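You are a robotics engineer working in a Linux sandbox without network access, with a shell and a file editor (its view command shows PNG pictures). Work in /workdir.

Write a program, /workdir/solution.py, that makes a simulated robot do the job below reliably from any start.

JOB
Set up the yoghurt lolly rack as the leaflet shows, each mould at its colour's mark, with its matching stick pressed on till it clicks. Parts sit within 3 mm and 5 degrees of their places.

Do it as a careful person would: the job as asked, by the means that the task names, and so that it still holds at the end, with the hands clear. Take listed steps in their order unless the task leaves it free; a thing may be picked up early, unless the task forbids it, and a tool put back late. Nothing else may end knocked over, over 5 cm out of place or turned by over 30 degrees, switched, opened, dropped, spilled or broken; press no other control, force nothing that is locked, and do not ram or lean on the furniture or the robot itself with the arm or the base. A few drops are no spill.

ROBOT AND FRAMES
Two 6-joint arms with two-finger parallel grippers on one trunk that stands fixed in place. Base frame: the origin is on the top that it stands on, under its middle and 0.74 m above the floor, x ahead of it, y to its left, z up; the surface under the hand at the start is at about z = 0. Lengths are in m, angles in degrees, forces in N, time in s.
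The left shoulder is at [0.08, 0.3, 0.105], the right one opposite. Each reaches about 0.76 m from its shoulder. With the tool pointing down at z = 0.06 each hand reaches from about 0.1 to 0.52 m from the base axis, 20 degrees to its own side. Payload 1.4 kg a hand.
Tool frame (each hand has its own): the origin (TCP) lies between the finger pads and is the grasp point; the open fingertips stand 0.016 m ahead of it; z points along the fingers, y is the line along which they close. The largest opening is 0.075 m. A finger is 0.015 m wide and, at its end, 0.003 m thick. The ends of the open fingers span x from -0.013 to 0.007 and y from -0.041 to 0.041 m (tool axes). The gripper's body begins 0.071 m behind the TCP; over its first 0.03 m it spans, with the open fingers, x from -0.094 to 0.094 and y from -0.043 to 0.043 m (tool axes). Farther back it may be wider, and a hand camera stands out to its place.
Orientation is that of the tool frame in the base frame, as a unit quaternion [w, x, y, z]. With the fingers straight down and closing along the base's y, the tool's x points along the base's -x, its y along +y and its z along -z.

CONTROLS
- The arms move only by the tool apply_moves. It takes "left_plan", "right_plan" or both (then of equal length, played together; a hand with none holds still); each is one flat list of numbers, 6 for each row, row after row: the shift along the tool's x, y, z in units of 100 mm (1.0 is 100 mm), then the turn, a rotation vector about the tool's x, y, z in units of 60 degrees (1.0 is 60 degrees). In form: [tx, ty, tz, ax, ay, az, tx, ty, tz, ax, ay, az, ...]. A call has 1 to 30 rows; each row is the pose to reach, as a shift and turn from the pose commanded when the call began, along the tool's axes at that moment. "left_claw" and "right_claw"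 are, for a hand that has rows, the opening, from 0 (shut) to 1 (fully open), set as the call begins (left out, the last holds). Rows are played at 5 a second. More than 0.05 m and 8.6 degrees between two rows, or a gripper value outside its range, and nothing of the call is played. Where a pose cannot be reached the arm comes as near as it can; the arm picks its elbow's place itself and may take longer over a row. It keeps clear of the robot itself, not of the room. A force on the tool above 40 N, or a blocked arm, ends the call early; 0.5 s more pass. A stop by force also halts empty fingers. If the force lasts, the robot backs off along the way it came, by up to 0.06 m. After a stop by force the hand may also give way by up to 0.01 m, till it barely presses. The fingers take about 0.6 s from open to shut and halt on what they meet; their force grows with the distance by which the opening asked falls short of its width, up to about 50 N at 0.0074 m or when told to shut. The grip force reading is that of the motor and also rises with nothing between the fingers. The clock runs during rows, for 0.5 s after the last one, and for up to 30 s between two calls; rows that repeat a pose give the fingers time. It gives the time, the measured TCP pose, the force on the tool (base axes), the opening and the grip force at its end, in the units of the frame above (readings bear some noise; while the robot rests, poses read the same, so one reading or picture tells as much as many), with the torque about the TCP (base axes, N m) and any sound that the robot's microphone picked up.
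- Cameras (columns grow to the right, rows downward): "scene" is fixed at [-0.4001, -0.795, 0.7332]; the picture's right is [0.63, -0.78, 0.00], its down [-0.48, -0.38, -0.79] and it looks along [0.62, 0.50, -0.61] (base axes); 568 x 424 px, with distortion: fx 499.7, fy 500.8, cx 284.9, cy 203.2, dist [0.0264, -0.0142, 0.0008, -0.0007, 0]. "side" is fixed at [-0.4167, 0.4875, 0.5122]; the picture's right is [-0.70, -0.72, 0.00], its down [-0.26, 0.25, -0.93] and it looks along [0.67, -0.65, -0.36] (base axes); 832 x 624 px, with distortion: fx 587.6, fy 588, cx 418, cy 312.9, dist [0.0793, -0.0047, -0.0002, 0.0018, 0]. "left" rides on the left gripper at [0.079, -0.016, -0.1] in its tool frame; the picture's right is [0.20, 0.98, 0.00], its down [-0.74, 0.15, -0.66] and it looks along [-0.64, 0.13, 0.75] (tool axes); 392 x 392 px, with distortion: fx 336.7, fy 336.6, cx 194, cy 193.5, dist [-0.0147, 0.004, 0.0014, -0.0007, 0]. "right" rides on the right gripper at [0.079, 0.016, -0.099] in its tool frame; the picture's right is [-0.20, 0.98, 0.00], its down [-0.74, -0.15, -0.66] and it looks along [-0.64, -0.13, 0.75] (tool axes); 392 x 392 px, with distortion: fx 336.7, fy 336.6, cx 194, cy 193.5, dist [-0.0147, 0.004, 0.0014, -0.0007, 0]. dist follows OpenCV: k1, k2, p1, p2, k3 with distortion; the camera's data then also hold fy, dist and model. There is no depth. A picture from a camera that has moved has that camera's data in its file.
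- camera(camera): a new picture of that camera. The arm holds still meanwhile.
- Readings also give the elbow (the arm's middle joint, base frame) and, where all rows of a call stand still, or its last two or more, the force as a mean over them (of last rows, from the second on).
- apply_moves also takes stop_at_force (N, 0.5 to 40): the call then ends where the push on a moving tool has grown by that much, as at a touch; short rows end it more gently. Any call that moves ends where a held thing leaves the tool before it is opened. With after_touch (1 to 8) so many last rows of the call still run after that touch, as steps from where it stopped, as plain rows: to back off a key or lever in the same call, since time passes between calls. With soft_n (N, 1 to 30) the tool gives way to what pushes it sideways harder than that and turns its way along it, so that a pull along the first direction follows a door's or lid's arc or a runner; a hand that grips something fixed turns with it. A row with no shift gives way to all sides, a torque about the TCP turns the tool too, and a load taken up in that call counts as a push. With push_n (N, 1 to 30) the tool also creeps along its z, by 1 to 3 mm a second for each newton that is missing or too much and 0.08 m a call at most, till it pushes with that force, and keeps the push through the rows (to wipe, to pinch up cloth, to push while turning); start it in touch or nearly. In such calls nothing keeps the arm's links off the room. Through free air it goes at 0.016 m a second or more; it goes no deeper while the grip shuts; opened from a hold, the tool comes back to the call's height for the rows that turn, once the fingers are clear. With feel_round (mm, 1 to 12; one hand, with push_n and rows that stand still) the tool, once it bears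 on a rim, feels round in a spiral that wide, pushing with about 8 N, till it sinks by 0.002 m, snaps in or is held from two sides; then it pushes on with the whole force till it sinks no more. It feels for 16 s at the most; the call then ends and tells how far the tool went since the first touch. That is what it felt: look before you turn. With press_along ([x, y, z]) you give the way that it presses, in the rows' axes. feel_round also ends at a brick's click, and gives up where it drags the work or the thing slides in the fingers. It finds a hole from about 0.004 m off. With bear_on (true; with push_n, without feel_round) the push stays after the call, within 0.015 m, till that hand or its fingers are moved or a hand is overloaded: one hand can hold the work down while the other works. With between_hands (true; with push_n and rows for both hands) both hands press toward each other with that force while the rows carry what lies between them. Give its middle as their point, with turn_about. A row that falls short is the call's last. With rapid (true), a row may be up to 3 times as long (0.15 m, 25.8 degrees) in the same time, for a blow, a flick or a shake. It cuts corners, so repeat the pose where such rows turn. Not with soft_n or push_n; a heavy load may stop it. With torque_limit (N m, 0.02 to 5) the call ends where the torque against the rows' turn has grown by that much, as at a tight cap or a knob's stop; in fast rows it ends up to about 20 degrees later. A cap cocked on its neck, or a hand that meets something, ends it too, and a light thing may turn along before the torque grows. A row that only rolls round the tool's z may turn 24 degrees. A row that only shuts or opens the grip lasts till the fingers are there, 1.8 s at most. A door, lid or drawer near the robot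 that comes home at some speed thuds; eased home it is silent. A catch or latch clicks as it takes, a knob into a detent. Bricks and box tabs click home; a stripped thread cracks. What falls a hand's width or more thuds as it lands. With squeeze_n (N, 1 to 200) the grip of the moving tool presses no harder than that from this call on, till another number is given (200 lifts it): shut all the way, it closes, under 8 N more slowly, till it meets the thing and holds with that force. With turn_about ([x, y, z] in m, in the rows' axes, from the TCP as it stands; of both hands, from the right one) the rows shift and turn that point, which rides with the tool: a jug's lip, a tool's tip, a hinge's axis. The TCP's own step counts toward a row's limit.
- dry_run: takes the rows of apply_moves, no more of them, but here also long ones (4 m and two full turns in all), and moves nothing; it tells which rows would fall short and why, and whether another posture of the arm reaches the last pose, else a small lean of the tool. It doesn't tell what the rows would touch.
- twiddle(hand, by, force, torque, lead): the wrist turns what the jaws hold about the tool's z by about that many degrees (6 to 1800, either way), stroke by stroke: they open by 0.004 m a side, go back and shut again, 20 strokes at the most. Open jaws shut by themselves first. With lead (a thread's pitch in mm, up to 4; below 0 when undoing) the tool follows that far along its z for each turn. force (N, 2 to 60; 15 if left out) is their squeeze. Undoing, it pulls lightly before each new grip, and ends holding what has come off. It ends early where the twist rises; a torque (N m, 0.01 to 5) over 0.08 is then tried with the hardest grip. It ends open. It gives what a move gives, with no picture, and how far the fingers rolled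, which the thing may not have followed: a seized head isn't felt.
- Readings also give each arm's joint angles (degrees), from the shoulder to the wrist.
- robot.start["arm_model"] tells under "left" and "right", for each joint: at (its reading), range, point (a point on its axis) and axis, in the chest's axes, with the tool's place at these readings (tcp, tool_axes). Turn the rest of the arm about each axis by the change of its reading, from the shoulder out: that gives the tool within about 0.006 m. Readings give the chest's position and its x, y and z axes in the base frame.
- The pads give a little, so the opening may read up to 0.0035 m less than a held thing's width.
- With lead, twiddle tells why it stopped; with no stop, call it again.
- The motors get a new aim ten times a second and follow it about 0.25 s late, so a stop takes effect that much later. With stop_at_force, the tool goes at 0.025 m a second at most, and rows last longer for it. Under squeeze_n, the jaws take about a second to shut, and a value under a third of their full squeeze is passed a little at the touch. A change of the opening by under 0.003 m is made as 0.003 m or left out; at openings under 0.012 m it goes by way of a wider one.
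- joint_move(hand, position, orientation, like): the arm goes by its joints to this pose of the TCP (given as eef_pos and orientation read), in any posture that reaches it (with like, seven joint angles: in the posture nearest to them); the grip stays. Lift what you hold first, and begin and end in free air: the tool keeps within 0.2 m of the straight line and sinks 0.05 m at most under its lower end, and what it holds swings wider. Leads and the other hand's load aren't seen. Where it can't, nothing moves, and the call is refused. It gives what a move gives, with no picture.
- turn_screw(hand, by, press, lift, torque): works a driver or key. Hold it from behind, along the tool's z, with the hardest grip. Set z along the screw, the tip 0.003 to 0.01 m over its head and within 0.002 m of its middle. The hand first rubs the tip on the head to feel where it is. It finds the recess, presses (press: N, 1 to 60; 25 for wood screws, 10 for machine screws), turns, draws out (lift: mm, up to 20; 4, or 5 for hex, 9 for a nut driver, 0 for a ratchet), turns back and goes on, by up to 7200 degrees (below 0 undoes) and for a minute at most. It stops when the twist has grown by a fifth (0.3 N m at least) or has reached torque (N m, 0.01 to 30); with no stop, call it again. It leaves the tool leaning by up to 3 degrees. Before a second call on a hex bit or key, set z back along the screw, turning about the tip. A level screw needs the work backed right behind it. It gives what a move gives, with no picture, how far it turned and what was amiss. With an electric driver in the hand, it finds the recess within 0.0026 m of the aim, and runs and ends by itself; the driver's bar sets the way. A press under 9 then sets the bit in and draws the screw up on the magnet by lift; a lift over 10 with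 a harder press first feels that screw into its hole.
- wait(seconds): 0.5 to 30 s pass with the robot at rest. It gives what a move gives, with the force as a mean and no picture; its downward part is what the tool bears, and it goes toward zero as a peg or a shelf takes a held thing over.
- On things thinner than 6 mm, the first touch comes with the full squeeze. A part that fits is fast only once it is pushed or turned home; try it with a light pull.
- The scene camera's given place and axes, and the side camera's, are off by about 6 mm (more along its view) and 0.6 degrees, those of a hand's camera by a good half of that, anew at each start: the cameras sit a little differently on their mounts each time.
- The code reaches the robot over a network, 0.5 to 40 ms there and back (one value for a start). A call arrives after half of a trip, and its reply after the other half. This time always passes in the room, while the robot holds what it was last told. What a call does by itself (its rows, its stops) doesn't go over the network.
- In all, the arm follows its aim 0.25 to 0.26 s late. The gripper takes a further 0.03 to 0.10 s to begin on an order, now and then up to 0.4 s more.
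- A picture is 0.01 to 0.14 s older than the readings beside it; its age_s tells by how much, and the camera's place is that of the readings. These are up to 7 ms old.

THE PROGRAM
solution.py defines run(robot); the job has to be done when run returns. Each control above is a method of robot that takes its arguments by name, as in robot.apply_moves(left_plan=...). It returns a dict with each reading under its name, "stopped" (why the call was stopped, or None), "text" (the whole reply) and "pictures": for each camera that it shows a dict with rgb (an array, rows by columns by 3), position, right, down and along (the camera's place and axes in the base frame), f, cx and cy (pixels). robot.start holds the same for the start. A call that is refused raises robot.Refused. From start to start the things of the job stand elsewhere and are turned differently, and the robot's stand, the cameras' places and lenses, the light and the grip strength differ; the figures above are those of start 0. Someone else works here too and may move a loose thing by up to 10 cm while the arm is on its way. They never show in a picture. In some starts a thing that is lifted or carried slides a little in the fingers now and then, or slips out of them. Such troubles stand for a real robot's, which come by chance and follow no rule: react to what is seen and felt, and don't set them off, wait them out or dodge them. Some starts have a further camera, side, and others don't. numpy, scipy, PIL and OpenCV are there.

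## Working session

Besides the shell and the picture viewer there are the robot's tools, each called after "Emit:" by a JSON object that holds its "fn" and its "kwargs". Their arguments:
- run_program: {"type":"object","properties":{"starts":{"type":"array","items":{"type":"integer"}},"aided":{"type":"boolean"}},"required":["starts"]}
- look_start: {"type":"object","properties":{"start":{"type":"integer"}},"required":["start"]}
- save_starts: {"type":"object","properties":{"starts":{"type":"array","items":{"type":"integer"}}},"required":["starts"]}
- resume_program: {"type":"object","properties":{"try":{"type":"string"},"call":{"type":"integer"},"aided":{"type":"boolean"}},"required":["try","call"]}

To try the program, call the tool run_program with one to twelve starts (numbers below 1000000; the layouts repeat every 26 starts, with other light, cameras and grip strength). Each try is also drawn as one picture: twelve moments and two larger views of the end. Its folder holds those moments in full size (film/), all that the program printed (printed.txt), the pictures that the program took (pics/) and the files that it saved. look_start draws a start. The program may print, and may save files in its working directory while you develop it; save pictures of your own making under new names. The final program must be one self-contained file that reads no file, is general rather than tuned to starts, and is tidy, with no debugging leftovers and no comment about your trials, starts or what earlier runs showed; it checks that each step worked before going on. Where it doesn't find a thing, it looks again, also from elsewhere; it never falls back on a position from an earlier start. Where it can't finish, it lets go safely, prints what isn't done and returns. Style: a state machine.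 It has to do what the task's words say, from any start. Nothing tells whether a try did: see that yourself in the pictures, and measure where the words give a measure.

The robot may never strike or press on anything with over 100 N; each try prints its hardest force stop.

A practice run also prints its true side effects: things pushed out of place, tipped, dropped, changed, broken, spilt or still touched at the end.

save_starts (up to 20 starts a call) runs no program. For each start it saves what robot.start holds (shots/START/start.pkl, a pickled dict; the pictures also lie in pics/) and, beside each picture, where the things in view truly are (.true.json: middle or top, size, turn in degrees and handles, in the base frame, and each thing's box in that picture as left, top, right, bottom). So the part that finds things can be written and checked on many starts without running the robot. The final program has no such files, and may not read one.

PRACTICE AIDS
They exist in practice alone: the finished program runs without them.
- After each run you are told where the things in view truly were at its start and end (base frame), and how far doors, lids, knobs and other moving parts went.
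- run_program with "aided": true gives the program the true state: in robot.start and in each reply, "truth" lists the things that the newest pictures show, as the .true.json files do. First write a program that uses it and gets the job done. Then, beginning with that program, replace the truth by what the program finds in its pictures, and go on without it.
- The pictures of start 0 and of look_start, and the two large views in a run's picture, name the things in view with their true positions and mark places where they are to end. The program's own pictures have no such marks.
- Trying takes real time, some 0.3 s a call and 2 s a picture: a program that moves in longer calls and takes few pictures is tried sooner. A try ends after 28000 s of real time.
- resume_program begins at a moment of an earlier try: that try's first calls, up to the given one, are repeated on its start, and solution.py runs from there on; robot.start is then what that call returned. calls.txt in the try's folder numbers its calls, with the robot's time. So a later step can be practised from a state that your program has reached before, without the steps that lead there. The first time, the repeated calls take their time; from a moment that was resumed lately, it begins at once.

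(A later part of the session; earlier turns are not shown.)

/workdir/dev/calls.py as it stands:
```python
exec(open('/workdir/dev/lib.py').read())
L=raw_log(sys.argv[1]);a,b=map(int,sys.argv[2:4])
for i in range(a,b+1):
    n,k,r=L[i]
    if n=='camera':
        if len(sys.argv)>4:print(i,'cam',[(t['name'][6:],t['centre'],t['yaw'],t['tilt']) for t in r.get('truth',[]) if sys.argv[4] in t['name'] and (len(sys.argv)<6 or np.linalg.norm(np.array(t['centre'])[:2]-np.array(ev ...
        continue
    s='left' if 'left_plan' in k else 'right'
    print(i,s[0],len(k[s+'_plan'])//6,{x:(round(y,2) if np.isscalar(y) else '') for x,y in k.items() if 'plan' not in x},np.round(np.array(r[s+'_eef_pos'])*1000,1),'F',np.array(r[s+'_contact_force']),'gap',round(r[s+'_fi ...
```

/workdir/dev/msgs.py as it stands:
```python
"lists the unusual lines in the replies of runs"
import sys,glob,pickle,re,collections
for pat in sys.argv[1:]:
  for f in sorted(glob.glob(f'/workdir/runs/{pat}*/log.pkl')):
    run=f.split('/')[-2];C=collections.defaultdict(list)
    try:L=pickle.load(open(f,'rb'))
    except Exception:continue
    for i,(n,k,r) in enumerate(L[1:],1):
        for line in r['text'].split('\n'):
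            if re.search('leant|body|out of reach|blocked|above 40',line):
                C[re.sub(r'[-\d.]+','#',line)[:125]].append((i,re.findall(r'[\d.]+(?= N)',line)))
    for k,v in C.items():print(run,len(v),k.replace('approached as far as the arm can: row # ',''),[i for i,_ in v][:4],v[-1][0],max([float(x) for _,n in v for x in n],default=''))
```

Emit:
{"fn": "run_program", "kwargs": {"starts": [120,107,109,114,115,118,121,122,123,124,125,126], "aided": false}}

```text
start 120: the program ran to its end; ended at 774 s after 506 calls; force stops 0; side effects: none; picture: runs/028_start120/film.png
truly, at the start (base frame, m): rack base middle [0.22, 0.3, 0.033], turned -90.0 degrees; slotted plate middle [0.332, 0.305, 0.018], turned -90.0 degrees; lolly mould middle [0.133, 0.618, 0.043], turned -14.0 degrees; lolly mould middle [0.427, 0.545, 0.043], turned 85.0 degrees; lolly mould middle [-0.029, 0.508, 0.043], turned -50.0 degrees; lolly mould middle [0.276, 0.559, 0.043], turned 147.0 degrees; lolly mould middle [0.342, 0.648, 0.043], turned -34.0 degrees; lolly stick middle [0.204, 0.045, 0.055], turned -102.0 degrees; lolly stick middle [0.095, 0.033, 0.053], turned 98.0 degrees; lolly stick middle [0.31, -0.177, 0.018], turned -140.0 degrees; lolly stick middle [0.147, -0.187, 0.018], turned 171.0 degrees; lolly stick middle [0.392, -0.042, 0.021], turned -107.0 degrees; leaflet middle [0.5, 0.206, 0.133], turned -91.0 degrees; plate rest middle [0.332, 0.305, 0.007], turned -90.0 degrees; stick block middle [0.194, 0.001, 0.028], turned -102.0 degrees
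truly, at the end (base frame, m): rack base middle [0.22, 0.3, 0.033], turned -90.0 degrees; slotted plate middle [0.221, 0.299, 0.054], turned -90.0 degrees; lolly mould middle [0.221, 0.428, 0.049], turned 90.0 degrees; lolly mould middle [0.221, 0.363, 0.049], turned 90.0 degrees; lolly mould middle [0.221, 0.3, 0.049], turned -90.0 degrees; lolly mould middle [0.22, 0.235, 0.049], turned 90.0 degrees; lolly mould middle [0.221, 0.172, 0.049], turned -90.0 degrees; lolly stick middle [0.221, 0.428, 0.085], turned -90.0 degrees; lolly stick middle [0.221, 0.364, 0.085], turned -90.0 degrees; lolly stick middle [0.221, 0.301, 0.085], turned -90.0 degrees; lolly stick middle [0.22, 0.236, 0.084], turned 90.0 degrees; lolly stick middle [0.221, 0.172, 0.084], turned -90.0 degrees; plate rest middle [0.332, 0.305, 0.007], turned -90.0 degrees; leaflet middle [0.5, 0.206, 0.133], turned -91.0 degrees; stick block middle [0.194, 0.001, 0.028], turned -102.0 degrees
fitted 11 calls 507 wall 1691 cpu 133

start 107: the program ran to its end; ended at 873 s after 583 calls; force stops 0; side effects: none; picture: runs/028_start107/film.png
truly, at the start (base frame, m): rack base middle [0.335, -0.341, 0.033], turned 64.0 degrees; slotted plate middle [0.474, -0.119, 0.018], turned -46.0 degrees; lolly mould middle [0.097, -0.152, 0.043], turned -103.0 degrees; lolly mould middle [0.114, 0.001, 0.043], turned 82.0 degrees; lolly mould middle [0.298, -0.093, 0.043], turned -2.0 degrees; lolly mould middle [0.205, 0.053, 0.043], turned 74.0 degrees; lolly mould middle [0.287, 0.039, 0.043], turned 92.0 degrees; lolly stick middle [0.672, -0.324, 0.055], turned -63.0 degrees; lolly stick middle [0.461, -0.481, 0.018], turned -127.0 degrees; lolly stick middle [0.75, -0.423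, 0.054], turned -143.0 degrees; lolly stick middle [0.583, -0.547, 0.018], turned -148.0 degrees; lolly stick middle [0.735, -0.292, 0.055], turned -63.0 degrees; plate rest middle [0.474, -0.119, 0.007], turned -46.0 degrees; stick block middle [0.693, -0.364, 0.028], turned -63.0 degrees; leaflet middle [0.592, 0.009, 0.133], turned -42.0 degrees
truly, at the end (base frame, m): rack base middle [0.335, -0.341, 0.033], turned 64.0 degrees; slotted plate middle [0.335, -0.342, 0.054], turned -116.0 degrees; lolly mould middle [0.391, -0.226, 0.049], turned -116.0 degrees; lolly mould middle [0.362, -0.283, 0.049], turned 64.0 degrees; lolly mould middle [0.335, -0.342, 0.049], turned 64.0 degrees; lolly mould middle [0.308, -0.4, 0.049], turned 64.0 degrees; lolly mould middle [0.28, -0.458, 0.049], turned -116.0 degrees; lolly stick middle [0.391, -0.226, 0.084], turned -117.0 degrees; lolly stick middle [0.363, -0.283, 0.084], turned 64.0 degrees; lolly stick middle [0.335, -0.342, 0.085], turned -115.0 degrees; lolly stick middle [0.308, -0.4, 0.084], turned 64.0 degrees; lolly stick middle [0.28, -0.458, 0.085], turned -115.0 degrees; plate rest middle [0.474, -0.119, 0.007], turned -46.0 degrees
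fitted 11 calls 584 wall 1947 cpu 186

start 109: the program ran to its end; ended at 694 s after 478 calls; force stops 0; side effects: none; picture: runs/028_start109/film.png
truly, at the start (base frame, m): rack base middle [0.259, -0.223, 0.033], turned -87.0 degrees; slotted plate middle [0.389, -0.197, 0.018], turned -82.0 degrees; lolly mould middle [0.288, 0.184, 0.043], turned -86.0 degrees; lolly mould middle [0.236, 0.13, 0.043], turned -93.0 degrees; lolly mould middle [0.069, -0.111, 0.043], turned -56.0 degrees; lolly mould middle [0.167, -0.066, 0.043], turned -100.0 degrees; lolly mould middle [0.366, 0.035, 0.043], turned -6.0 degrees; lolly stick middle [0.317, -0.517, 0.055], turned -95.0 degrees; lolly stick middle [0.131, -0.491, 0.018], turned -78.0 degrees; lolly stick middle [0.31, -0.606, 0.055], turned -95.0 degrees; lolly stick middle [0.102, -0.598, 0.018], turned 109.0 degrees; lolly stick middle [0.387, -0.523, 0.055], turned -95.0 degrees; plate rest middle [0.389, -0.197, 0.007], turned -82.0 degrees; leaflet middle [0.58, -0.318, 0.133], turned -90.0 degrees; stick block middle [0.314, -0.561, 0.028], turned -95.0 degrees
truly, at the end (base frame, m): rack base middle [0.259, -0.223, 0.033], turned -87.0 degrees; slotted plate middle [0.259, -0.222, 0.054], turned -87.0 degrees; lolly mould middle [0.253, -0.094, 0.049], turned -87.0 degrees; lolly mould middle [0.255, -0.159, 0.049], turned -87.0 degrees; lolly mould middle [0.26, -0.223, 0.049], turned -87.0 degrees; lolly mould middle [0.263, -0.287, 0.049], turned -87.0 degrees; lolly mould middle [0.266, -0.35, 0.049], turned -87.0 degrees; lolly stick middle [0.253, -0.094, 0.084], turned 91.0 degrees; lolly stick middle [0.255, -0.159, 0.084], turned 92.0 degrees; lolly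 stick middle [0.26, -0.223, 0.084], turned -86.0 degrees; lolly stick middle [0.263, -0.287, 0.085], turned 93.0 degrees; lolly stick middle [0.266, -0.35, 0.084], turned -87.0 degrees; stick block middle [0.314, -0.561, 0.028], turned -95.0 degrees; plate rest middle [0.389, -0.197, 0.007], turned -82.0 degrees; leaflet middle [0.58, -0.318, 0.133], turned -90.0 degrees
fitted 11 calls 479 wall 1490 cpu 112

start 114: the program ran to its end; ended at 1393 s after 850 calls; force stops 0; side effects: none; picture: runs/028_start114/film.png
truly, at the start (base frame, m): rack base middle [0.196, -0.186, 0.033], turned -90.0 degrees; slotted plate middle [0.329, -0.052, 0.018], turned -89.0 degrees; lolly mould middle [0.157, 0.173, 0.012], turned 51.0 degrees; lolly mould middle [0.47, 0.177, 0.043], turned 178.0 degrees; lolly mould middle [0.101, 0.006, 0.043], turned -110.0 degrees; lolly mould middle [0.159, 0.083, 0.043], turned 41.0 degrees; lolly mould middle [0.42, 0.037, 0.043], turned 121.0 degrees; lolly stick middle [0.328, -0.343, 0.014], turned -47.0 degrees; lolly stick middle [0.22, -0.425, 0.055], turned -90.0 degrees; lolly stick middle [0.338, -0.655, 0.021], turned 175.0 degrees; lolly stick middle [0.107, -0.473, 0.018], turned 48.0 degrees; lolly stick middle [0.453, -0.402, 0.018], turned 97.0 degrees; stick block middle [0.29, -0.47, 0.028], turned -90.0 degrees; leaflet middle [0.571, -0.137, 0.133], turned -94.0 degrees; plate rest middle [0.329, -0.052, 0.007], turned -89.0 degrees
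truly, at the end (base frame, m): rack base middle [0.196, -0.186, 0.033], turned -90.0 degrees; slotted plate middle [0.195, -0.186, 0.054], turned -90.0 degrees; lolly mould middle [0.195, -0.058, 0.049], turned 90.0 degrees; lolly mould middle [0.196, -0.122, 0.049], turned 90.0 degrees; lolly mould middle [0.195, -0.186, 0.049], turned -90.0 degrees; lolly mould middle [0.196, -0.25, 0.049], turned 90.0 degrees; lolly mould middle [0.196, -0.314, 0.049], turned 90.0 degrees; lolly stick middle [0.195, -0.058, 0.085], turned -90.0 degrees; lolly stick middle [0.196, -0.121, 0.085], turned 90.0 degrees; lolly stick middle [0.195, -0.186, 0.084], turned -90.0 degrees; lolly stick middle [0.196, -0.25, 0.084], turned 91.0 degrees; lolly stick middle [0.196, -0.315, 0.084], turned 90.0 degrees; stick block middle [0.29, -0.47, 0.028], turned -90.0 degrees; plate rest middle [0.329, -0.052, 0.007], turned -89.0 degrees; leaflet middle [0.571, -0.137, 0.133], turned -94.0 degrees
fitted 11 calls 851 wall 2937 cpu 308

start 115: the program ran to its end; ended at 917 s after 571 calls; force stops 0; side effects: none; picture: runs/028_start115/film.png
truly, at the start (base frame, m): rack base middle [0.264, -0.268, 0.033], turned 119.0 degrees; slotted plate middle [0.442, -0.134, 0.018], turned -38.0 degrees; lolly mould middle [0.006, 0.139, 0.043], turned -24.0 degrees; lolly mould middle [0.113, 0.138, 0.043], turned -165.0 degrees; lolly mould middle [0.104, -0.07, 0.043], turned -136.0 degrees; lolly mould middle [0.174, -0.021, 0.043], turned 110.0 degrees; lolly mould middle [0.276, 0.155, 0.043], turned 40.0 degrees; lolly stick middle [0.576, -0.378, 0.055], turned -45.0 degrees; lolly stick middle [0.507, -0.456, 0.053], turned -60.0 degrees; lolly stick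 middle [0.698, -0.508, 0.018], turned -59.0 degrees; lolly stick middle [0.494, -0.594, 0.018], turned -141.0 degrees; lolly stick middle [0.756, -0.24, 0.018], turned -127.0 degrees; plate rest middle [0.442, -0.134, 0.007], turned -38.0 degrees; stick block middle [0.608, -0.41, 0.028], turned -45.0 degrees; leaflet middle [0.566, 0.018, 0.133], turned -48.0 degrees
truly, at the end (base frame, m): rack base middle [0.264, -0.268, 0.033], turned 119.0 degrees; slotted plate middle [0.264, -0.267, 0.054], turned -61.0 degrees; lolly mould middle [0.202, -0.155, 0.049], turned -61.0 degrees; lolly mould middle [0.233, -0.211, 0.049], turned 119.0 degrees; lolly mould middle [0.263, -0.267, 0.049], turned 119.0 degrees; lolly mould middle [0.294, -0.324, 0.049], turned -61.0 degrees; lolly mould middle [0.326, -0.379, 0.049], turned -61.0 degrees; lolly stick middle [0.202, -0.154, 0.085], turned 119.0 degrees; lolly stick middle [0.233, -0.212, 0.084], turned -61.0 degrees; lolly stick middle [0.556, -0.573, 0.021], turned -69.0 degrees; lolly stick middle [0.295, -0.324, 0.084], turned 119.0 degrees; lolly stick middle [0.326, -0.38, 0.084], turned 118.0 degrees; plate rest middle [0.442, -0.135, 0.007], turned -38.0 degrees; stick block middle [0.608, -0.41, 0.028], turned -45.0 degrees
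fitted 10 calls 572 wall 1956 cpu 252

start 118: the program ran to its end; ended at 836 s after 581 calls; force stops 0; side effects: none; picture: runs/028_start118/film.png
truly, at the start (base frame, m): rack base middle [0.227, -0.182, 0.033], turned -94.0 degrees; slotted plate middle [0.345, -0.2, 0.018], turned -90.0 degrees; lolly mould middle [0.128, 0.181, 0.043], turned 62.0 degrees; lolly mould middle [0.278, 0.209, 0.043], turned 21.0 degrees; lolly mould middle [0.11, -0.018, 0.043], turned 49.0 degrees; lolly mould middle [0.257, 0.102, 0.043], turned -114.0 degrees; lolly mould middle [0.339, 0.111, 0.043], turned -91.0 degrees; lolly stick middle [0.24, -0.475, 0.055], turned -90.0 degrees; lolly stick middle [-0.023, -0.453, 0.018], turned -176.0 degrees; lolly stick middle [0.364, -0.678, 0.018], turned 165.0 degrees; lolly stick middle [0.091, -0.62, 0.018], turned -1.0 degrees; lolly stick middle [0.307, -0.435, 0.053], turned 143.0 degrees; plate rest middle [0.345, -0.2, 0.007], turned -90.0 degrees; leaflet middle [0.521, -0.167, 0.133], turned -94.0 degrees; stick block middle [0.24, -0.52, 0.028], turned -90.0 degrees
truly, at the end (base frame, m): rack base middle [0.227, -0.182, 0.033], turned -94.0 degrees; slotted plate middle [0.227, -0.182, 0.054], turned -94.0 degrees; lolly mould middle [0.237, -0.055, 0.049], turned 86.0 degrees; lolly mould middle [0.232, -0.119, 0.049], turned -94.0 degrees; lolly mould middle [0.227, -0.182, 0.049], turned 86.0 degrees; lolly mould middle [0.223, -0.246, 0.049], turned -94.0 degrees; lolly mould middle [0.218, -0.31, 0.049], turned -94.0 degrees; lolly stick middle [0.237, -0.054, 0.085], turned 86.0 degrees; lolly stick middle [0.232, -0.119, 0.084], turned -94.0 degrees; lolly stick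 middle [0.227, -0.182, 0.084], turned 86.0 degrees; lolly stick middle [0.223, -0.246, 0.084], turned 86.0 degrees; lolly stick middle [0.218, -0.31, 0.084], turned 86.0 degrees; stick block middle [0.24, -0.52, 0.028], turned -90.0 degrees; plate rest middle [0.345, -0.2, 0.007], turned -90.0 degrees; leaflet middle [0.521, -0.167, 0.133], turned -94.0 degrees
fitted 11 calls 582 wall 1943 cpu 138

start 121: the program ran to its end; ended at 1009 s after 712 calls; force stops 0; side effects: none; picture: runs/028_start121/film.png
truly, at the start (base frame, m): rack base middle [0.205, -0.2, 0.033], turned -89.0 degrees; slotted plate middle [0.331, -0.19, 0.018], turned -93.0 degrees; lolly mould middle [0.109, 0.074, 0.043], turned 34.0 degrees; lolly mould middle [0.31, 0.144, 0.043], turned -154.0 degrees; lolly mould middle [0.205, 0.14, 0.043], turned 20.0 degrees; lolly mould middle [0.186, 0.055, 0.043], turned 48.0 degrees; lolly mould middle [0.427, 0.148, 0.043], turned 164.0 degrees; lolly stick middle [0.24, -0.475, 0.055], turned -90.0 degrees; lolly stick middle [0.14, -0.49, 0.054], turned 76.0 degrees; lolly stick middle [0.289, -0.603, 0.054], turned 53.0 degrees; lolly stick middle [0.307, -0.682, 0.018], turned 90.0 degrees; lolly stick middle [0.405, -0.48, 0.018], turned 107.0 degrees; plate rest middle [0.331, -0.19, 0.007], turned -93.0 degrees; leaflet middle [0.528, -0.157, 0.133], turned -88.0 degrees; stick block middle [0.24, -0.52, 0.028], turned -90.0 degrees
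truly, at the end (base frame, m): rack base middle [0.205, -0.2, 0.033], turned -89.0 degrees; slotted plate middle [0.205, -0.199, 0.054], turned -89.0 degrees; lolly mould middle [0.203, -0.071, 0.049], turned 91.0 degrees; lolly mould middle [0.204, -0.136, 0.049], turned 91.0 degrees; lolly mould middle [0.205, -0.2, 0.049], turned -89.0 degrees; lolly mould middle [0.207, -0.264, 0.049], turned 91.0 degrees; lolly mould middle [0.209, -0.328, 0.049], turned -89.0 degrees; lolly stick middle [0.203, -0.071, 0.084], turned 91.0 degrees; lolly stick middle [0.204, -0.135, 0.084], turned -89.0 degrees; lolly stick middle [0.205, -0.199, 0.084], turned 91.0 degrees; lolly stick middle [0.207, -0.265, 0.085], turned 91.0 degrees; lolly stick middle [0.209, -0.329, 0.084], turned -89.0 degrees; stick block middle [0.24, -0.52, 0.028], turned -90.0 degrees; plate rest middle [0.331, -0.19, 0.007], turned -93.0 degrees; leaflet middle [0.528, -0.157, 0.133], turned -88.0 degrees
fitted 11 calls 713 wall 2265 cpu 178

start 122: the program ran to its end; ended at 706 s after 491 calls; force stops 0; side effects: none; picture: runs/028_start122/film.png
truly, at the start (base frame, m): rack base middle [0.229, 0.153, 0.033], turned -99.0 degrees; slotted plate middle [0.372, 0.165, 0.018], turned -87.0 degrees; lolly mould middle [0.148, 0.501, 0.043], turned 137.0 degrees; lolly mould middle [0.294, 0.601, 0.043], turned -57.0 degrees; lolly mould middle [0.145, 0.382, 0.043], turned 175.0 degrees; lolly mould middle [0.291, 0.441, 0.043], turned 123.0 degrees; lolly mould middle [0.44, 0.49, 0.043], turned 11.0 degrees; lolly stick middle [0.272, -0.106, 0.055], turned -87.0 degrees; lolly stick middle [0.203, -0.11, 0.055], turned -87.0 degrees; lolly stick middle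 [0.405, -0.297, 0.018], turned 62.0 degrees; lolly stick middle [0.144, -0.211, 0.014], turned 12.0 degrees; lolly stick middle [0.517, -0.11, 0.018], turned 10.0 degrees; plate rest middle [0.372, 0.165, 0.007], turned -87.0 degrees; leaflet middle [0.57, 0.17, 0.133], turned -88.0 degrees; stick block middle [0.275, -0.151, 0.028], turned -87.0 degrees
truly, at the end (base frame, m): rack base middle [0.229, 0.153, 0.033], turned -99.0 degrees; slotted plate middle [0.229, 0.153, 0.054], turned -99.0 degrees; lolly mould middle [0.249, 0.279, 0.049], turned 81.0 degrees; lolly mould middle [0.239, 0.215, 0.049], turned -99.0 degrees; lolly mould middle [0.23, 0.152, 0.049], turned 81.0 degrees; lolly mould middle [0.219, 0.089, 0.049], turned 81.0 degrees; lolly mould middle [0.21, 0.026, 0.049], turned -99.0 degrees; lolly stick middle [0.249, 0.279, 0.085], turned 81.0 degrees; lolly stick middle [0.239, 0.214, 0.084], turned -99.0 degrees; lolly stick middle [0.229, 0.152, 0.084], turned 81.0 degrees; lolly stick middle [0.219, 0.088, 0.084], turned -99.0 degrees; lolly stick middle [0.21, 0.026, 0.084], turned 81.0 degrees; stick block middle [0.275, -0.151, 0.028], turned -87.0 degrees; plate rest middle [0.371, 0.165, 0.007], turned -87.0 degrees; leaflet middle [0.57, 0.17, 0.133], turned -88.0 degrees
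fitted 11 calls 492 wall 1589 cpu 112

start 123: the program ran to its end; ended at 900 s after 587 calls; force stops 0; side effects: none; picture: runs/028_start123/film.png
truly, at the start (base frame, m): rack base middle [0.229, -0.224, 0.033], turned -80.0 degrees; slotted plate middle [0.393, -0.172, 0.018], turned -83.0 degrees; lolly mould middle [0.184, 0.256, 0.043], turned -178.0 degrees; lolly mould middle [0.386, 0.22, 0.043], turned 55.0 degrees; lolly mould middle [0.202, 0.028, 0.043], turned -108.0 degrees; lolly mould middle [0.264, 0.108, 0.043], turned 78.0 degrees; lolly mould middle [0.445, 0.138, 0.043], turned 91.0 degrees; lolly stick middle [0.356, -0.38, 0.014], turned -1.0 degrees; lolly stick middle [0.22, -0.475, 0.055], turned -90.0 degrees; lolly stick middle [0.337, -0.671, 0.018], turned 75.0 degrees; lolly stick middle [0.118, -0.581, 0.018], turned -104.0 degrees; lolly stick middle [0.458, -0.562, 0.018], turned -35.0 degrees; plate rest middle [0.393, -0.172, 0.007], turned -83.0 degrees; leaflet middle [0.573, -0.253, 0.133], turned -93.0 degrees; stick block middle [0.29, -0.52, 0.028], turned -90.0 degrees
truly, at the end (base frame, m): rack base middle [0.229, -0.224, 0.033], turned -80.0 degrees; slotted plate middle [0.23, -0.224, 0.054], turned -80.0 degrees; lolly mould middle [0.207, -0.098, 0.049], turned 100.0 degrees; lolly mould middle [0.219, -0.161, 0.049], turned -80.0 degrees; lolly mould middle [0.229, -0.224, 0.049], turned -80.0 degrees; lolly mould middle [0.241, -0.286, 0.049], turned -80.0 degrees; lolly mould middle [0.251, -0.351, 0.049], turned 100.0 degrees; lolly stick middle [0.207, -0.098, 0.085], turned -80.0 degrees; lolly stick middle [0.219, -0.161, 0.084], turned -81.0 degrees; lolly stick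 middle [0.229, -0.224, 0.084], turned 100.0 degrees; lolly stick middle [0.241, -0.287, 0.084], turned -80.0 degrees; lolly stick middle [0.251, -0.352, 0.084], turned 100.0 degrees; stick block middle [0.29, -0.52, 0.028], turned -90.0 degrees; plate rest middle [0.393, -0.172, 0.007], turned -83.0 degrees; leaflet middle [0.573, -0.253, 0.133], turned -93.0 degrees
fitted 11 calls 588 wall 1911 cpu 153

start 124: the program ran to its end; ended at 817 s after 564 calls; force stops 0; side effects: none; picture: runs/028_start124/film.png
truly, at the start (base frame, m): rack base middle [0.229, -0.222, 0.033], turned -94.0 degrees; slotted plate middle [0.383, -0.224, 0.018], turned -89.0 degrees; lolly mould middle [0.159, 0.166, 0.043], turned 81.0 degrees; lolly mould middle [0.143, 0.013, 0.043], turned 72.0 degrees; lolly mould middle [0.151, 0.095, 0.043], turned -178.0 degrees; lolly mould middle [0.274, 0.04, 0.043], turned 112.0 degrees; lolly mould middle [0.349, 0.051, 0.043], turned -112.0 degrees; lolly stick middle [0.316, -0.504, 0.055], turned -98.0 degrees; lolly stick middle [0.114, -0.496, 0.018], turned -10.0 degrees; lolly stick middle [0.321, -0.718, 0.018], turned -53.0 degrees; lolly stick middle [0.119, -0.698, 0.018], turned 97.0 degrees; lolly stick middle [0.413, -0.55, 0.054], turned -176.0 degrees; plate rest middle [0.383, -0.224, 0.007], turned -89.0 degrees; leaflet middle [0.578, -0.266, 0.133], turned -88.0 degrees; stick block middle [0.31, -0.548, 0.028], turned -98.0 degrees
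truly, at the end (base frame, m): rack base middle [0.23, -0.222, 0.033], turned -94.0 degrees; slotted plate middle [0.229, -0.222, 0.054], turned -94.0 degrees; lolly mould middle [0.238, -0.094, 0.049], turned 86.0 degrees; lolly mould middle [0.234, -0.158, 0.049], turned 86.0 degrees; lolly mould middle [0.23, -0.222, 0.049], turned 86.0 degrees; lolly mould middle [0.226, -0.286, 0.049], turned 86.0 degrees; lolly mould middle [0.221, -0.35, 0.049], turned 86.0 degrees; lolly stick middle [0.238, -0.093, 0.084], turned 86.0 degrees; lolly stick middle [0.234, -0.159, 0.084], turned -94.0 degrees; lolly stick middle [0.23, -0.222, 0.084], turned 87.0 degrees; lolly stick middle [0.225, -0.286, 0.084], turned -94.0 degrees; lolly stick middle [0.221, -0.351, 0.084], turned 86.0 degrees; stick block middle [0.31, -0.548, 0.028], turned -98.0 degrees; plate rest middle [0.383, -0.224, 0.007], turned -89.0 degrees; leaflet middle [0.578, -0.266, 0.133], turned -88.0 degrees
fitted 11 calls 565 wall 1772 cpu 144

start 125: the program ran to its end; ended at 1096 s after 602 calls; force stops 0; side effects: none; picture: runs/028_start125/film.png
truly, at the start (base frame, m): rack base middle [0.204, -0.043, 0.033], turned 80.0 degrees; slotted plate middle [0.355, -0.005, 0.018], turned -88.0 degrees; lolly mould middle [0.168, 0.336, 0.043], turned -70.0 degrees; lolly mould middle [0.33, 0.372, 0.043], turned 168.0 degrees; lolly mould middle [0.08, 0.143, 0.043], turned 140.0 degrees; lolly mould middle [0.155, 0.244, 0.043], turned 69.0 degrees; lolly mould middle [0.236, 0.344, 0.043], turned -98.0 degrees; lolly stick middle [0.24, -0.325, 0.055], turned -90.0 degrees; lolly stick middle [0.14, -0.342, 0.054], turned -97.0 degrees; lolly stick middle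 [0.318, -0.503, 0.018], turned -79.0 degrees; lolly stick middle [0.122, -0.519, 0.018], turned -93.0 degrees; lolly stick middle [0.476, -0.288, 0.018], turned 95.0 degrees; stick block middle [0.24, -0.37, 0.028], turned -90.0 degrees; leaflet middle [0.521, 0.041, 0.133], turned -93.0 degrees; plate rest middle [0.355, -0.005, 0.007], turned -88.0 degrees
truly, at the end (base frame, m): rack base middle [0.204, -0.043, 0.033], turned 80.0 degrees; slotted plate middle [0.204, -0.043, 0.054], turned -100.0 degrees; lolly mould middle [0.226, 0.083, 0.049], turned -100.0 degrees; lolly mould middle [0.216, 0.02, 0.049], turned 80.0 degrees; lolly mould middle [0.204, -0.043, 0.049], turned 80.0 degrees; lolly mould middle [0.193, -0.106, 0.049], turned 80.0 degrees; lolly mould middle [0.181, -0.169, 0.049], turned 80.0 degrees; lolly stick middle [0.227, 0.084, 0.084], turned 80.0 degrees; lolly stick middle [0.216, 0.02, 0.084], turned -100.0 degrees; lolly stick middle [0.204, -0.043, 0.085], turned 80.0 degrees; lolly stick middle [0.193, -0.107, 0.084], turned 80.0 degrees; lolly stick middle [0.181, -0.169, 0.084], turned -100.0 degrees; stick block middle [0.24, -0.37, 0.028], turned -90.0 degrees
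fitted 11 calls 603 wall 2256 cpu 287

start 126: the program ran to its end; ended at 1020 s after 658 calls; force stops 0; side effects: none; picture: runs/028_start126/film.png
truly, at the start (base frame, m): rack base middle [0.217, -0.125, 0.033], turned -100.0 degrees; slotted plate middle [0.384, -0.128, 0.018], turned -89.0 degrees; lolly mould middle [0.187, 0.325, 0.043], turned -18.0 degrees; lolly mould middle [0.437, 0.217, 0.043], turned 21.0 degrees; lolly mould middle [0.088, 0.112, 0.043], turned 3.0 degrees; lolly mould middle [0.315, 0.141, 0.043], turned -84.0 degrees; lolly mould middle [0.499, 0.12, 0.043], turned 124.0 degrees; lolly stick middle [0.241, -0.459, 0.055], turned -91.0 degrees; lolly stick middle [0.171, -0.458, 0.055], turned -91.0 degrees; lolly stick middle [0.24, -0.549, 0.055], turned -91.0 degrees; lolly stick middle [0.12, -0.49, 0.018], turned -13.0 degrees; lolly stick middle [0.364, -0.375, 0.018], turned 87.0 degrees; plate rest middle [0.384, -0.128, 0.007], turned -89.0 degrees; leaflet middle [0.575, -0.146, 0.133], turned -87.0 degrees; stick block middle [0.24, -0.504, 0.028], turned -91.0 degrees
truly, at the end (base frame, m): rack base middle [0.217, -0.125, 0.033], turned -100.0 degrees; slotted plate middle [0.217, -0.125, 0.054], turned -100.0 degrees; lolly mould middle [0.241, 0.002, 0.049], turned -100.0 degrees; lolly mould middle [0.229, -0.062, 0.049], turned -100.0 degrees; lolly mould middle [0.218, -0.125, 0.049], turned -100.0 degrees; lolly mould middle [0.206, -0.188, 0.049], turned -100.0 degrees; lolly mould middle [0.194, -0.251, 0.049], turned 80.0 degrees; lolly stick middle [0.241, 0.002, 0.084], turned 80.0 degrees; lolly stick middle [0.229, -0.061, 0.085], turned 80.0 degrees; lolly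 stick middle [0.217, -0.124, 0.084], turned 80.0 degrees; lolly stick middle [0.206, -0.188, 0.084], turned 79.0 degrees; lolly stick middle [0.194, -0.251, 0.084], turned 79.0 degrees; stick block middle [0.24, -0.504, 0.028], turned -91.0 degrees; plate rest middle [0.384, -0.129, 0.007], turned -89.0 degrees
fitted 11 calls 659 wall 2164 cpu 197
```

```bash
cd /workdir && python dev/msgs.py 028; grep -c afresh runs/028*/trace.txt | grep -v ":0"; grep -v " press " runs/028_start115/trace.txt | awk '/locate yellow stick/{f=1} f' | cut -c1-150 | head -90
```

```text
028_start107 1 left hand out of reach, (row #: the arm would meet the other arm; short by # m and #  [580] 580 
028_start114 1 left hand out of reach, (row #: the arm would meet the other arm; short by # m and #  [64] 64 
028_start114 2 the left forearm leant on something, up to # N [64, 65] 65 14.0
028_start114 1 right hand out of reach, (row #: joint # at its end (# is at the shoulder); short by  [65] 65 
028_start114 2 right hand out of reach, (row #: the arm would meet the other arm; short by # m and # [118, 132] 132 
242 > locate yellow stick r None
242 plan inf left [-3.  0. 22.] [0.9 0.  0.5] 8 skew 0 [ 0.26 -0.26  0.09]
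242 locate: no way to move the yellow stick
242 > recover yellow stick r None
242 > locate brown stick r None
242 plan 2.0 right [ 0.  8. 34.] [-0.  -0.8 -0.6] 21 skew 0 [ 0.29 -0.32  0.09]
242 > reach brown stick r None
247 > take brown stick r None
252 brown stick taken [-0.1 -0.1 -0.   0.1 -1.   1.3] gap 21.1 True
254 > carry brown stick r 383.7
255 first look [ 0.6 -0.2  1.7 -0.5 -0.4 -0. ] (np.int64(73), np.float64(1.0))
255 plan 1.6 right [-0.  9. 35.] [-0.  -0.8 -0.6] 21 skew 0 [ 0.29 -0.32  0.09]
258 > align brown stick r 392.5
264 > lower brown stick r 398.6
280 > release brown stick r 414.3
285 brown stick rests [-0.6  0.6  0.4  0.3  0.   1.9] True True False
285 > locate blue stick r None
285 plan 8.9 right [ 0.  8. 34.] [-0.  -0.8 -0.6] 21 skew 33 [ 0.32 -0.38  0.09]
285 > reach blue stick r None
290 > take blue stick r None
293 blue stick taken [-0.5 -0.3 -0.  -0.2 -0.1 -1.6] gap 14.7 True
296 > carry blue stick r 438.8
297 in hand search blue stick False
297 carry: the blue stick does not show in the hand
297 > recover blue stick r None
300 > carry blue stick r 445.0
301 in hand search blue stick False
301 carry: the blue stick does not show in the hand
301 > recover blue stick r None
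304 > carry blue stick r 450.6
305 in hand search blue stick False
305 carry: the blue stick does not show in the hand
305 > recover blue stick r None
307 > carry blue stick r 454.9
308 in hand search blue stick False
308 carry: the blue stick does not show in the hand
308 > recover blue stick r None
310 > carry blue stick r 458.9
311 in hand search blue stick False
311 carry: the blue stick does not show in the hand
311 > recover blue stick r None
313 > carry blue stick r 463.2
314 in hand search blue stick False
314 carry: the blue stick does not show in the hand
314 > recover blue stick r None
319 > locate blue stick r 480.6
323 found blue stick [ 0.661 -0.239  0.016] up -0.37 moved 11
323 plan 8.1 right [  0.  10. -20.] [-0.  -0.9 -0.4] 12 skew 10 [ 0.37 -0.56  0.02]
323 > reach blue stick r None
328 > take blue stick r None
331 blue stick taken [ 0.  -0.1 -0.1  0.5 -0.7  0.5] gap 10.9 True
334 > carry blue stick r 510.1
335 first look [ 4.8  1.7 -2.3 -0.2  0.9  1.5] (np.int64(120), np.float64(0.92))
335 plan 4.6 right [  1.  12. -19.] [-0.1 -0.9 -0.4] 12 skew 10 [ 0.38 -0.55  0.02]
338 > align blue stick r 522.7
342 > lower blue stick r 526.0
348 > release blue stick r 531.6
353 blue stick rests [-0.9 -0.1  0.1 -0.1  0.4  0.5] False False False
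353 > locate blue stick r None
353 plan 1.0 right [ 0.  2. 26.] [-0.  -0.6 -0.8] 21 skew 0 [ 0.32 -0.38  0.09]
353 > reach blue stick r None
358 > take blue stick r None
361 blue stick taken [ 0.1  0.1  0.1 -0.3  0.6  0.9] gap 20.5 True
363 > carry blue stick r 548.1
364 first look [-0.8 -0.5 -1.2  0.7  0.   0.6] (np.int64(88), np.float64(0.98))
364 plan 1.2 right [ 0.  3. 27.] [ 0.  -0.6 -0.8] 21 skew 0 [ 0.32 -0.38  0.09]
367 > align blue stick r 555.7
372 > lower blue stick r 561.0
387 > release blue stick r 575.3
392 blue stick rests [ 0.3 -0.1  0.   0.2  0.1  2.5] True True False
392 > locate pink stick r None
392 plan 2.8 right [ 2. -0. 26.] [-0.6  0.  -0.8] 8 skew 0 [ 0.2  -0.15  0.09]
392 > reach pink stick r None
397 > take pink stick r None
401 pink stick taken [ 0.1  0.   0.  -1.   1.2 -0.6] gap 7.0 True
403 > carry pink stick r 597.2
404 first look [ 0.1 -0.3 -0.1  0.3  0.1  0.4] (np.int64(115), np.float64(0.96))
404 plan 2.8 right [ 2.  0. 26.] [-0.6 -0.  -0.8] 8 skew 0 [ 0.2  -0.15  0.09]
408 > align pink stick r 609.2
412 > lower pink stick r 613.6
431 > release pink stick r 631.4
436 pink stick rests [-0.4  2.7 -0.6  2.1  0.1  2. ] False False False
436 > locate pink stick r None
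436 plan 0.2 right [-0. -1. 27.] [ 0.   0.2 -1. ] 21 skew 0 [ 0.2  -0.15  0.09]
436 > reach pink stick r None
441 > take pink stick r None
444 pink stick taken [ 0.3  0.2  0.2 -0.9 -0.6 -0.2] gap 19.8 True
444 > loosen pink stick r 647.5
452 > release pink stick r 655.1
457 pink stick rests [ 0.1  1.8  0.2 -0.6 -0.   2.6] True True False
```

```bash
cd /workdir && for r in runs/028*; do echo "$r: $(grep -E '^[0-9]+ [a-z]+: ' $r/trace.txt | cut -d' ' -f2- | sort | uniq -c | sed 's/^ *//' | tr '\n' ';')"; done
```

```text
runs/028_start107: 1 locate: no way to move the yellow stick;
runs/028_start109: 
runs/028_start114: 1 locate: the left arm was stopped: it met something;1 locate: the right arm was stopped: it met something;1 lower: the orange mould has turned in the hand;3 take: the hand met something on its way to the pink mould;1 take: the left arm was stopped: stopped in row 6 (left hand): the held thing left the tool; the commanded pose is now the measured one;
runs/028_start115: 6 carry: no way to move the yellow stick;6 carry: the blue stick does not show in the hand;1 locate: no way to move the yellow stick;1 reach: the yellow stick is not where it was;
runs/028_start118: 
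runs/028_start120: 
runs/028_start121: 3 lower: the plate did not go in;
runs/028_start122: 
runs/028_start123: 
runs/028_start124: 1 reach: the orange stick is not where it was;1 take: the right arm was stopped: stopped in row 6 (right hand): the held thing left the tool; the commanded pose is now the measured one;
runs/028_start125: 1 locate: no way to move the orange stick;1 reach: the brown stick is not where it was;
runs/028_start126: 1 reach: the brown stick is not where it was;
```

```bash
cd /workdir && grep -v " press " runs/028_start115/trace.txt | awk '$1>=457' | cut -c1-130 | head -70; cat runs/028_start115/printed.txt | tail -3; awk '$1>=55 && $1<=72' runs/028_start114/trace.txt | cut -c1-150; python dev/calls.py 028_start114 56 68 | cut -c1-150
```

```text
457 pink stick rests [ 0.1  1.8  0.2 -0.6 -0.   2.6] True True False
457 > locate orange stick r None
457 plan 0.7 right [ 0.  1. 27.] [-0.  -0.4 -0.9] 21 skew 0 [ 0.23 -0.21  0.09]
457 > reach orange stick r None
462 > take orange stick r None
465 orange stick taken [ 0.1  0.4 -0.1 -0.1  0.7  0.5] gap 19.8 True
467 > carry orange stick r 674.6
468 first look [-0.5  0.4 -0.1  0.4 -0.   0.4] (np.int64(130), np.float64(0.97))
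468 plan 0.8 right [ 0.  1. 28.] [-0.  -0.4 -0.9] 21 skew 0 [ 0.23 -0.21  0.09]
471 > align orange stick r 681.6
475 > lower orange stick r 686.3
488 > release orange stick r 698.9
493 orange stick rests [-0.5  0.  -0.1  0.1  0.1  1.3] True True False
493 > locate yellow stick r None
493 plan 3.5 right [-10.  25. -15.] [ 0.6 -0.7 -0.4] 0 skew 0 [-0.05 -0.04  0.  ]
493 > reach yellow stick r None
498 > shove yellow stick r None
502 shoved 0.0 [-50. -43.   5.] [ 4.4 -1.5  0.9]
505 > locate yellow stick r 742.6
509 found yellow stick [ 0.649 -0.532  0.018] up -0.37 moved 17
509 plan 0.5 right [18. 17.  1.] [ 0.5 -0.8 -0.2] 10 skew 0 [-0.05 -0.04  0.  ]
509 > reach yellow stick r None
514 > shove yellow stick r None
521 shoved 4.2 [-46. -42.   7.] [2.9 0.1 3.9]
524 > locate yellow stick r 800.1
526 plan -3.4 right [-24.  16.  -2.] [ 0.6 -0.8  0.1] 10 skew 0 [-0.07  0.    0.  ]
526 > reach yellow stick r None
529 reach: the yellow stick is not where it was
529 > recover yellow stick r None
532 > locate yellow stick r 844.7
532 plan 9.9 right [  0.  10. -18.] [-0.  -0.9 -0.5] 12 skew 4 [ 0.34 -0.59  0.02]
532 > reach yellow stick r 844.7
537 > take yellow stick r None
540 yellow stick taken [ 0.1  0.1 -0.2 -0.6  0.5 -1.4] gap 10.9 True
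542 > carry yellow stick r 862.0
543 first look [-2.2  0.3  0.9 -0.4 -0.4  0.2] (np.int64(106), np.float64(0.9))
543 plan inf left [-3.  0. 22.] [0.9 0.  0.5] 8 skew 0 [ 0.26 -0.26  0.09]
543 carry: no way to move the yellow stick
543 > recover yellow stick r None
546 > carry yellow stick r 868.1
547 first look [-0.1 -0.1  0.  -0.   0.  -0. ] (np.int64(106), np.float64(0.83))
547 plan inf left [-3.  0. 22.] [0.9 0.  0.5] 8 skew 0 [ 0.26 -0.26  0.09]
547 carry: no way to move the yellow stick
547 > recover yellow stick r None
550 > carry yellow stick r 872.6
551 first look [-0.  0. -0. -0.  0. -0.] (np.int64(106), np.float64(0.85))
551 plan inf left [-3.  0. 22.] [0.9 0.  0.5] 8 skew 0 [ 0.26 -0.26  0.09]
551 carry: no way to move the yellow stick
551 > recover yellow stick r None
553 > carry yellow stick r 876.1
554 first look [-0. -0. -0.  0.  0. -0.] (np.int64(106), np.float64(0.87))
554 plan inf left [-3.  0. 22.] [0.9 0.  0.5] 8 skew 0 [ 0.26 -0.26  0.09]
554 carry: no way to move the yellow stick
554 > recover yellow stick r None
556 > carry yellow stick r 879.5
557 first look [-0. -0.  0.  0.  0. -0.] (np.int64(106), np.float64(0.87))
557 plan inf left [-3.  0. 22.] [0.9 0.  0.5] 8 skew 0 [ 0.26 -0.26  0.09]
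557 carry: no way to move the yellow stick
557 > recover yellow stick r None
559 > carry yellow stick r 882.9
560 first look [-0. -0.  0. -0. -0.  0.] (np.int64(106), np.float64(0.87))
560 plan inf left [-3.  0. 22.] [0.9 0.  0.5] 8 skew 0 [ 0.26 -0.26  0.09]
560 carry: no way to move the yellow stick
560 > recover yellow stick r None
565 > inspect yellow stick r 899.4
569 inspect [] [(np.float64(0.8), np.int64(0)), (np.float64(2.7), 0), (np.float64(1.6), 0), (np.float64(2.4), 0), (np.float64(2.0)
569 > finish yellow stick r None
571 Not done: yellow stick
fitted 10 calls 572 wall 1956 cpu 252
61 found orange mould [ 0.47   0.165 -0.003] up 1.00 moved 4
61 found blue mould [ 0.415  0.026 -0.001] up 1.00 moved 1
63 found brown stick [ 0.089 -0.479  0.017] up 0.02 None
63 > locate plate None None
64 locate: the left arm was stopped: it met something
64 > recover plate None 275.4
64 > locate plate None 275.4
65 locate: the right arm was stopped: it met something
65 > recover plate None 281.1
65 > locate plate None 281.1
71 plan 0.2 right [ 0. -0.  9.] [-0.  0. -1.] 58 skew 0 [ 0.18 -0.19  0.05]
71 > reach plate r None
56 l 12 {} [275.1  -4.3 410.3] F [ 1.2 -0.1  0.3] gap 75.0  
58 l 8 {} [ 67.8  10.9 320.7] F [2.  0.4 0.6] gap 75.0  
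60 r 27 {} [366.5  58.7 391.8] F [-2.5  0.1 -1.2] gap 75.0  
62 l 9 {} [ -20.6 -212.7  336.9] F [ 0.  -0.5  0.9] gap 75.0  
64 l 15 {} [ 134.3 -103.   214.2] F [-1.9  3.4  1.5] gap 75.0  
65 r 25 {} [ 297.5 -191.9  511.4] F [-0.7 -0.5  0.1] gap 75.0  
66 r 3 {} [ 289.4 -193.6  514.5] F [ 0.1  0.5 -1.2] gap 75.0  
67 l 3 {} [ 145.  -125.1  187.7] F [-0.8 -0.7  0. ] gap 75.0  
```

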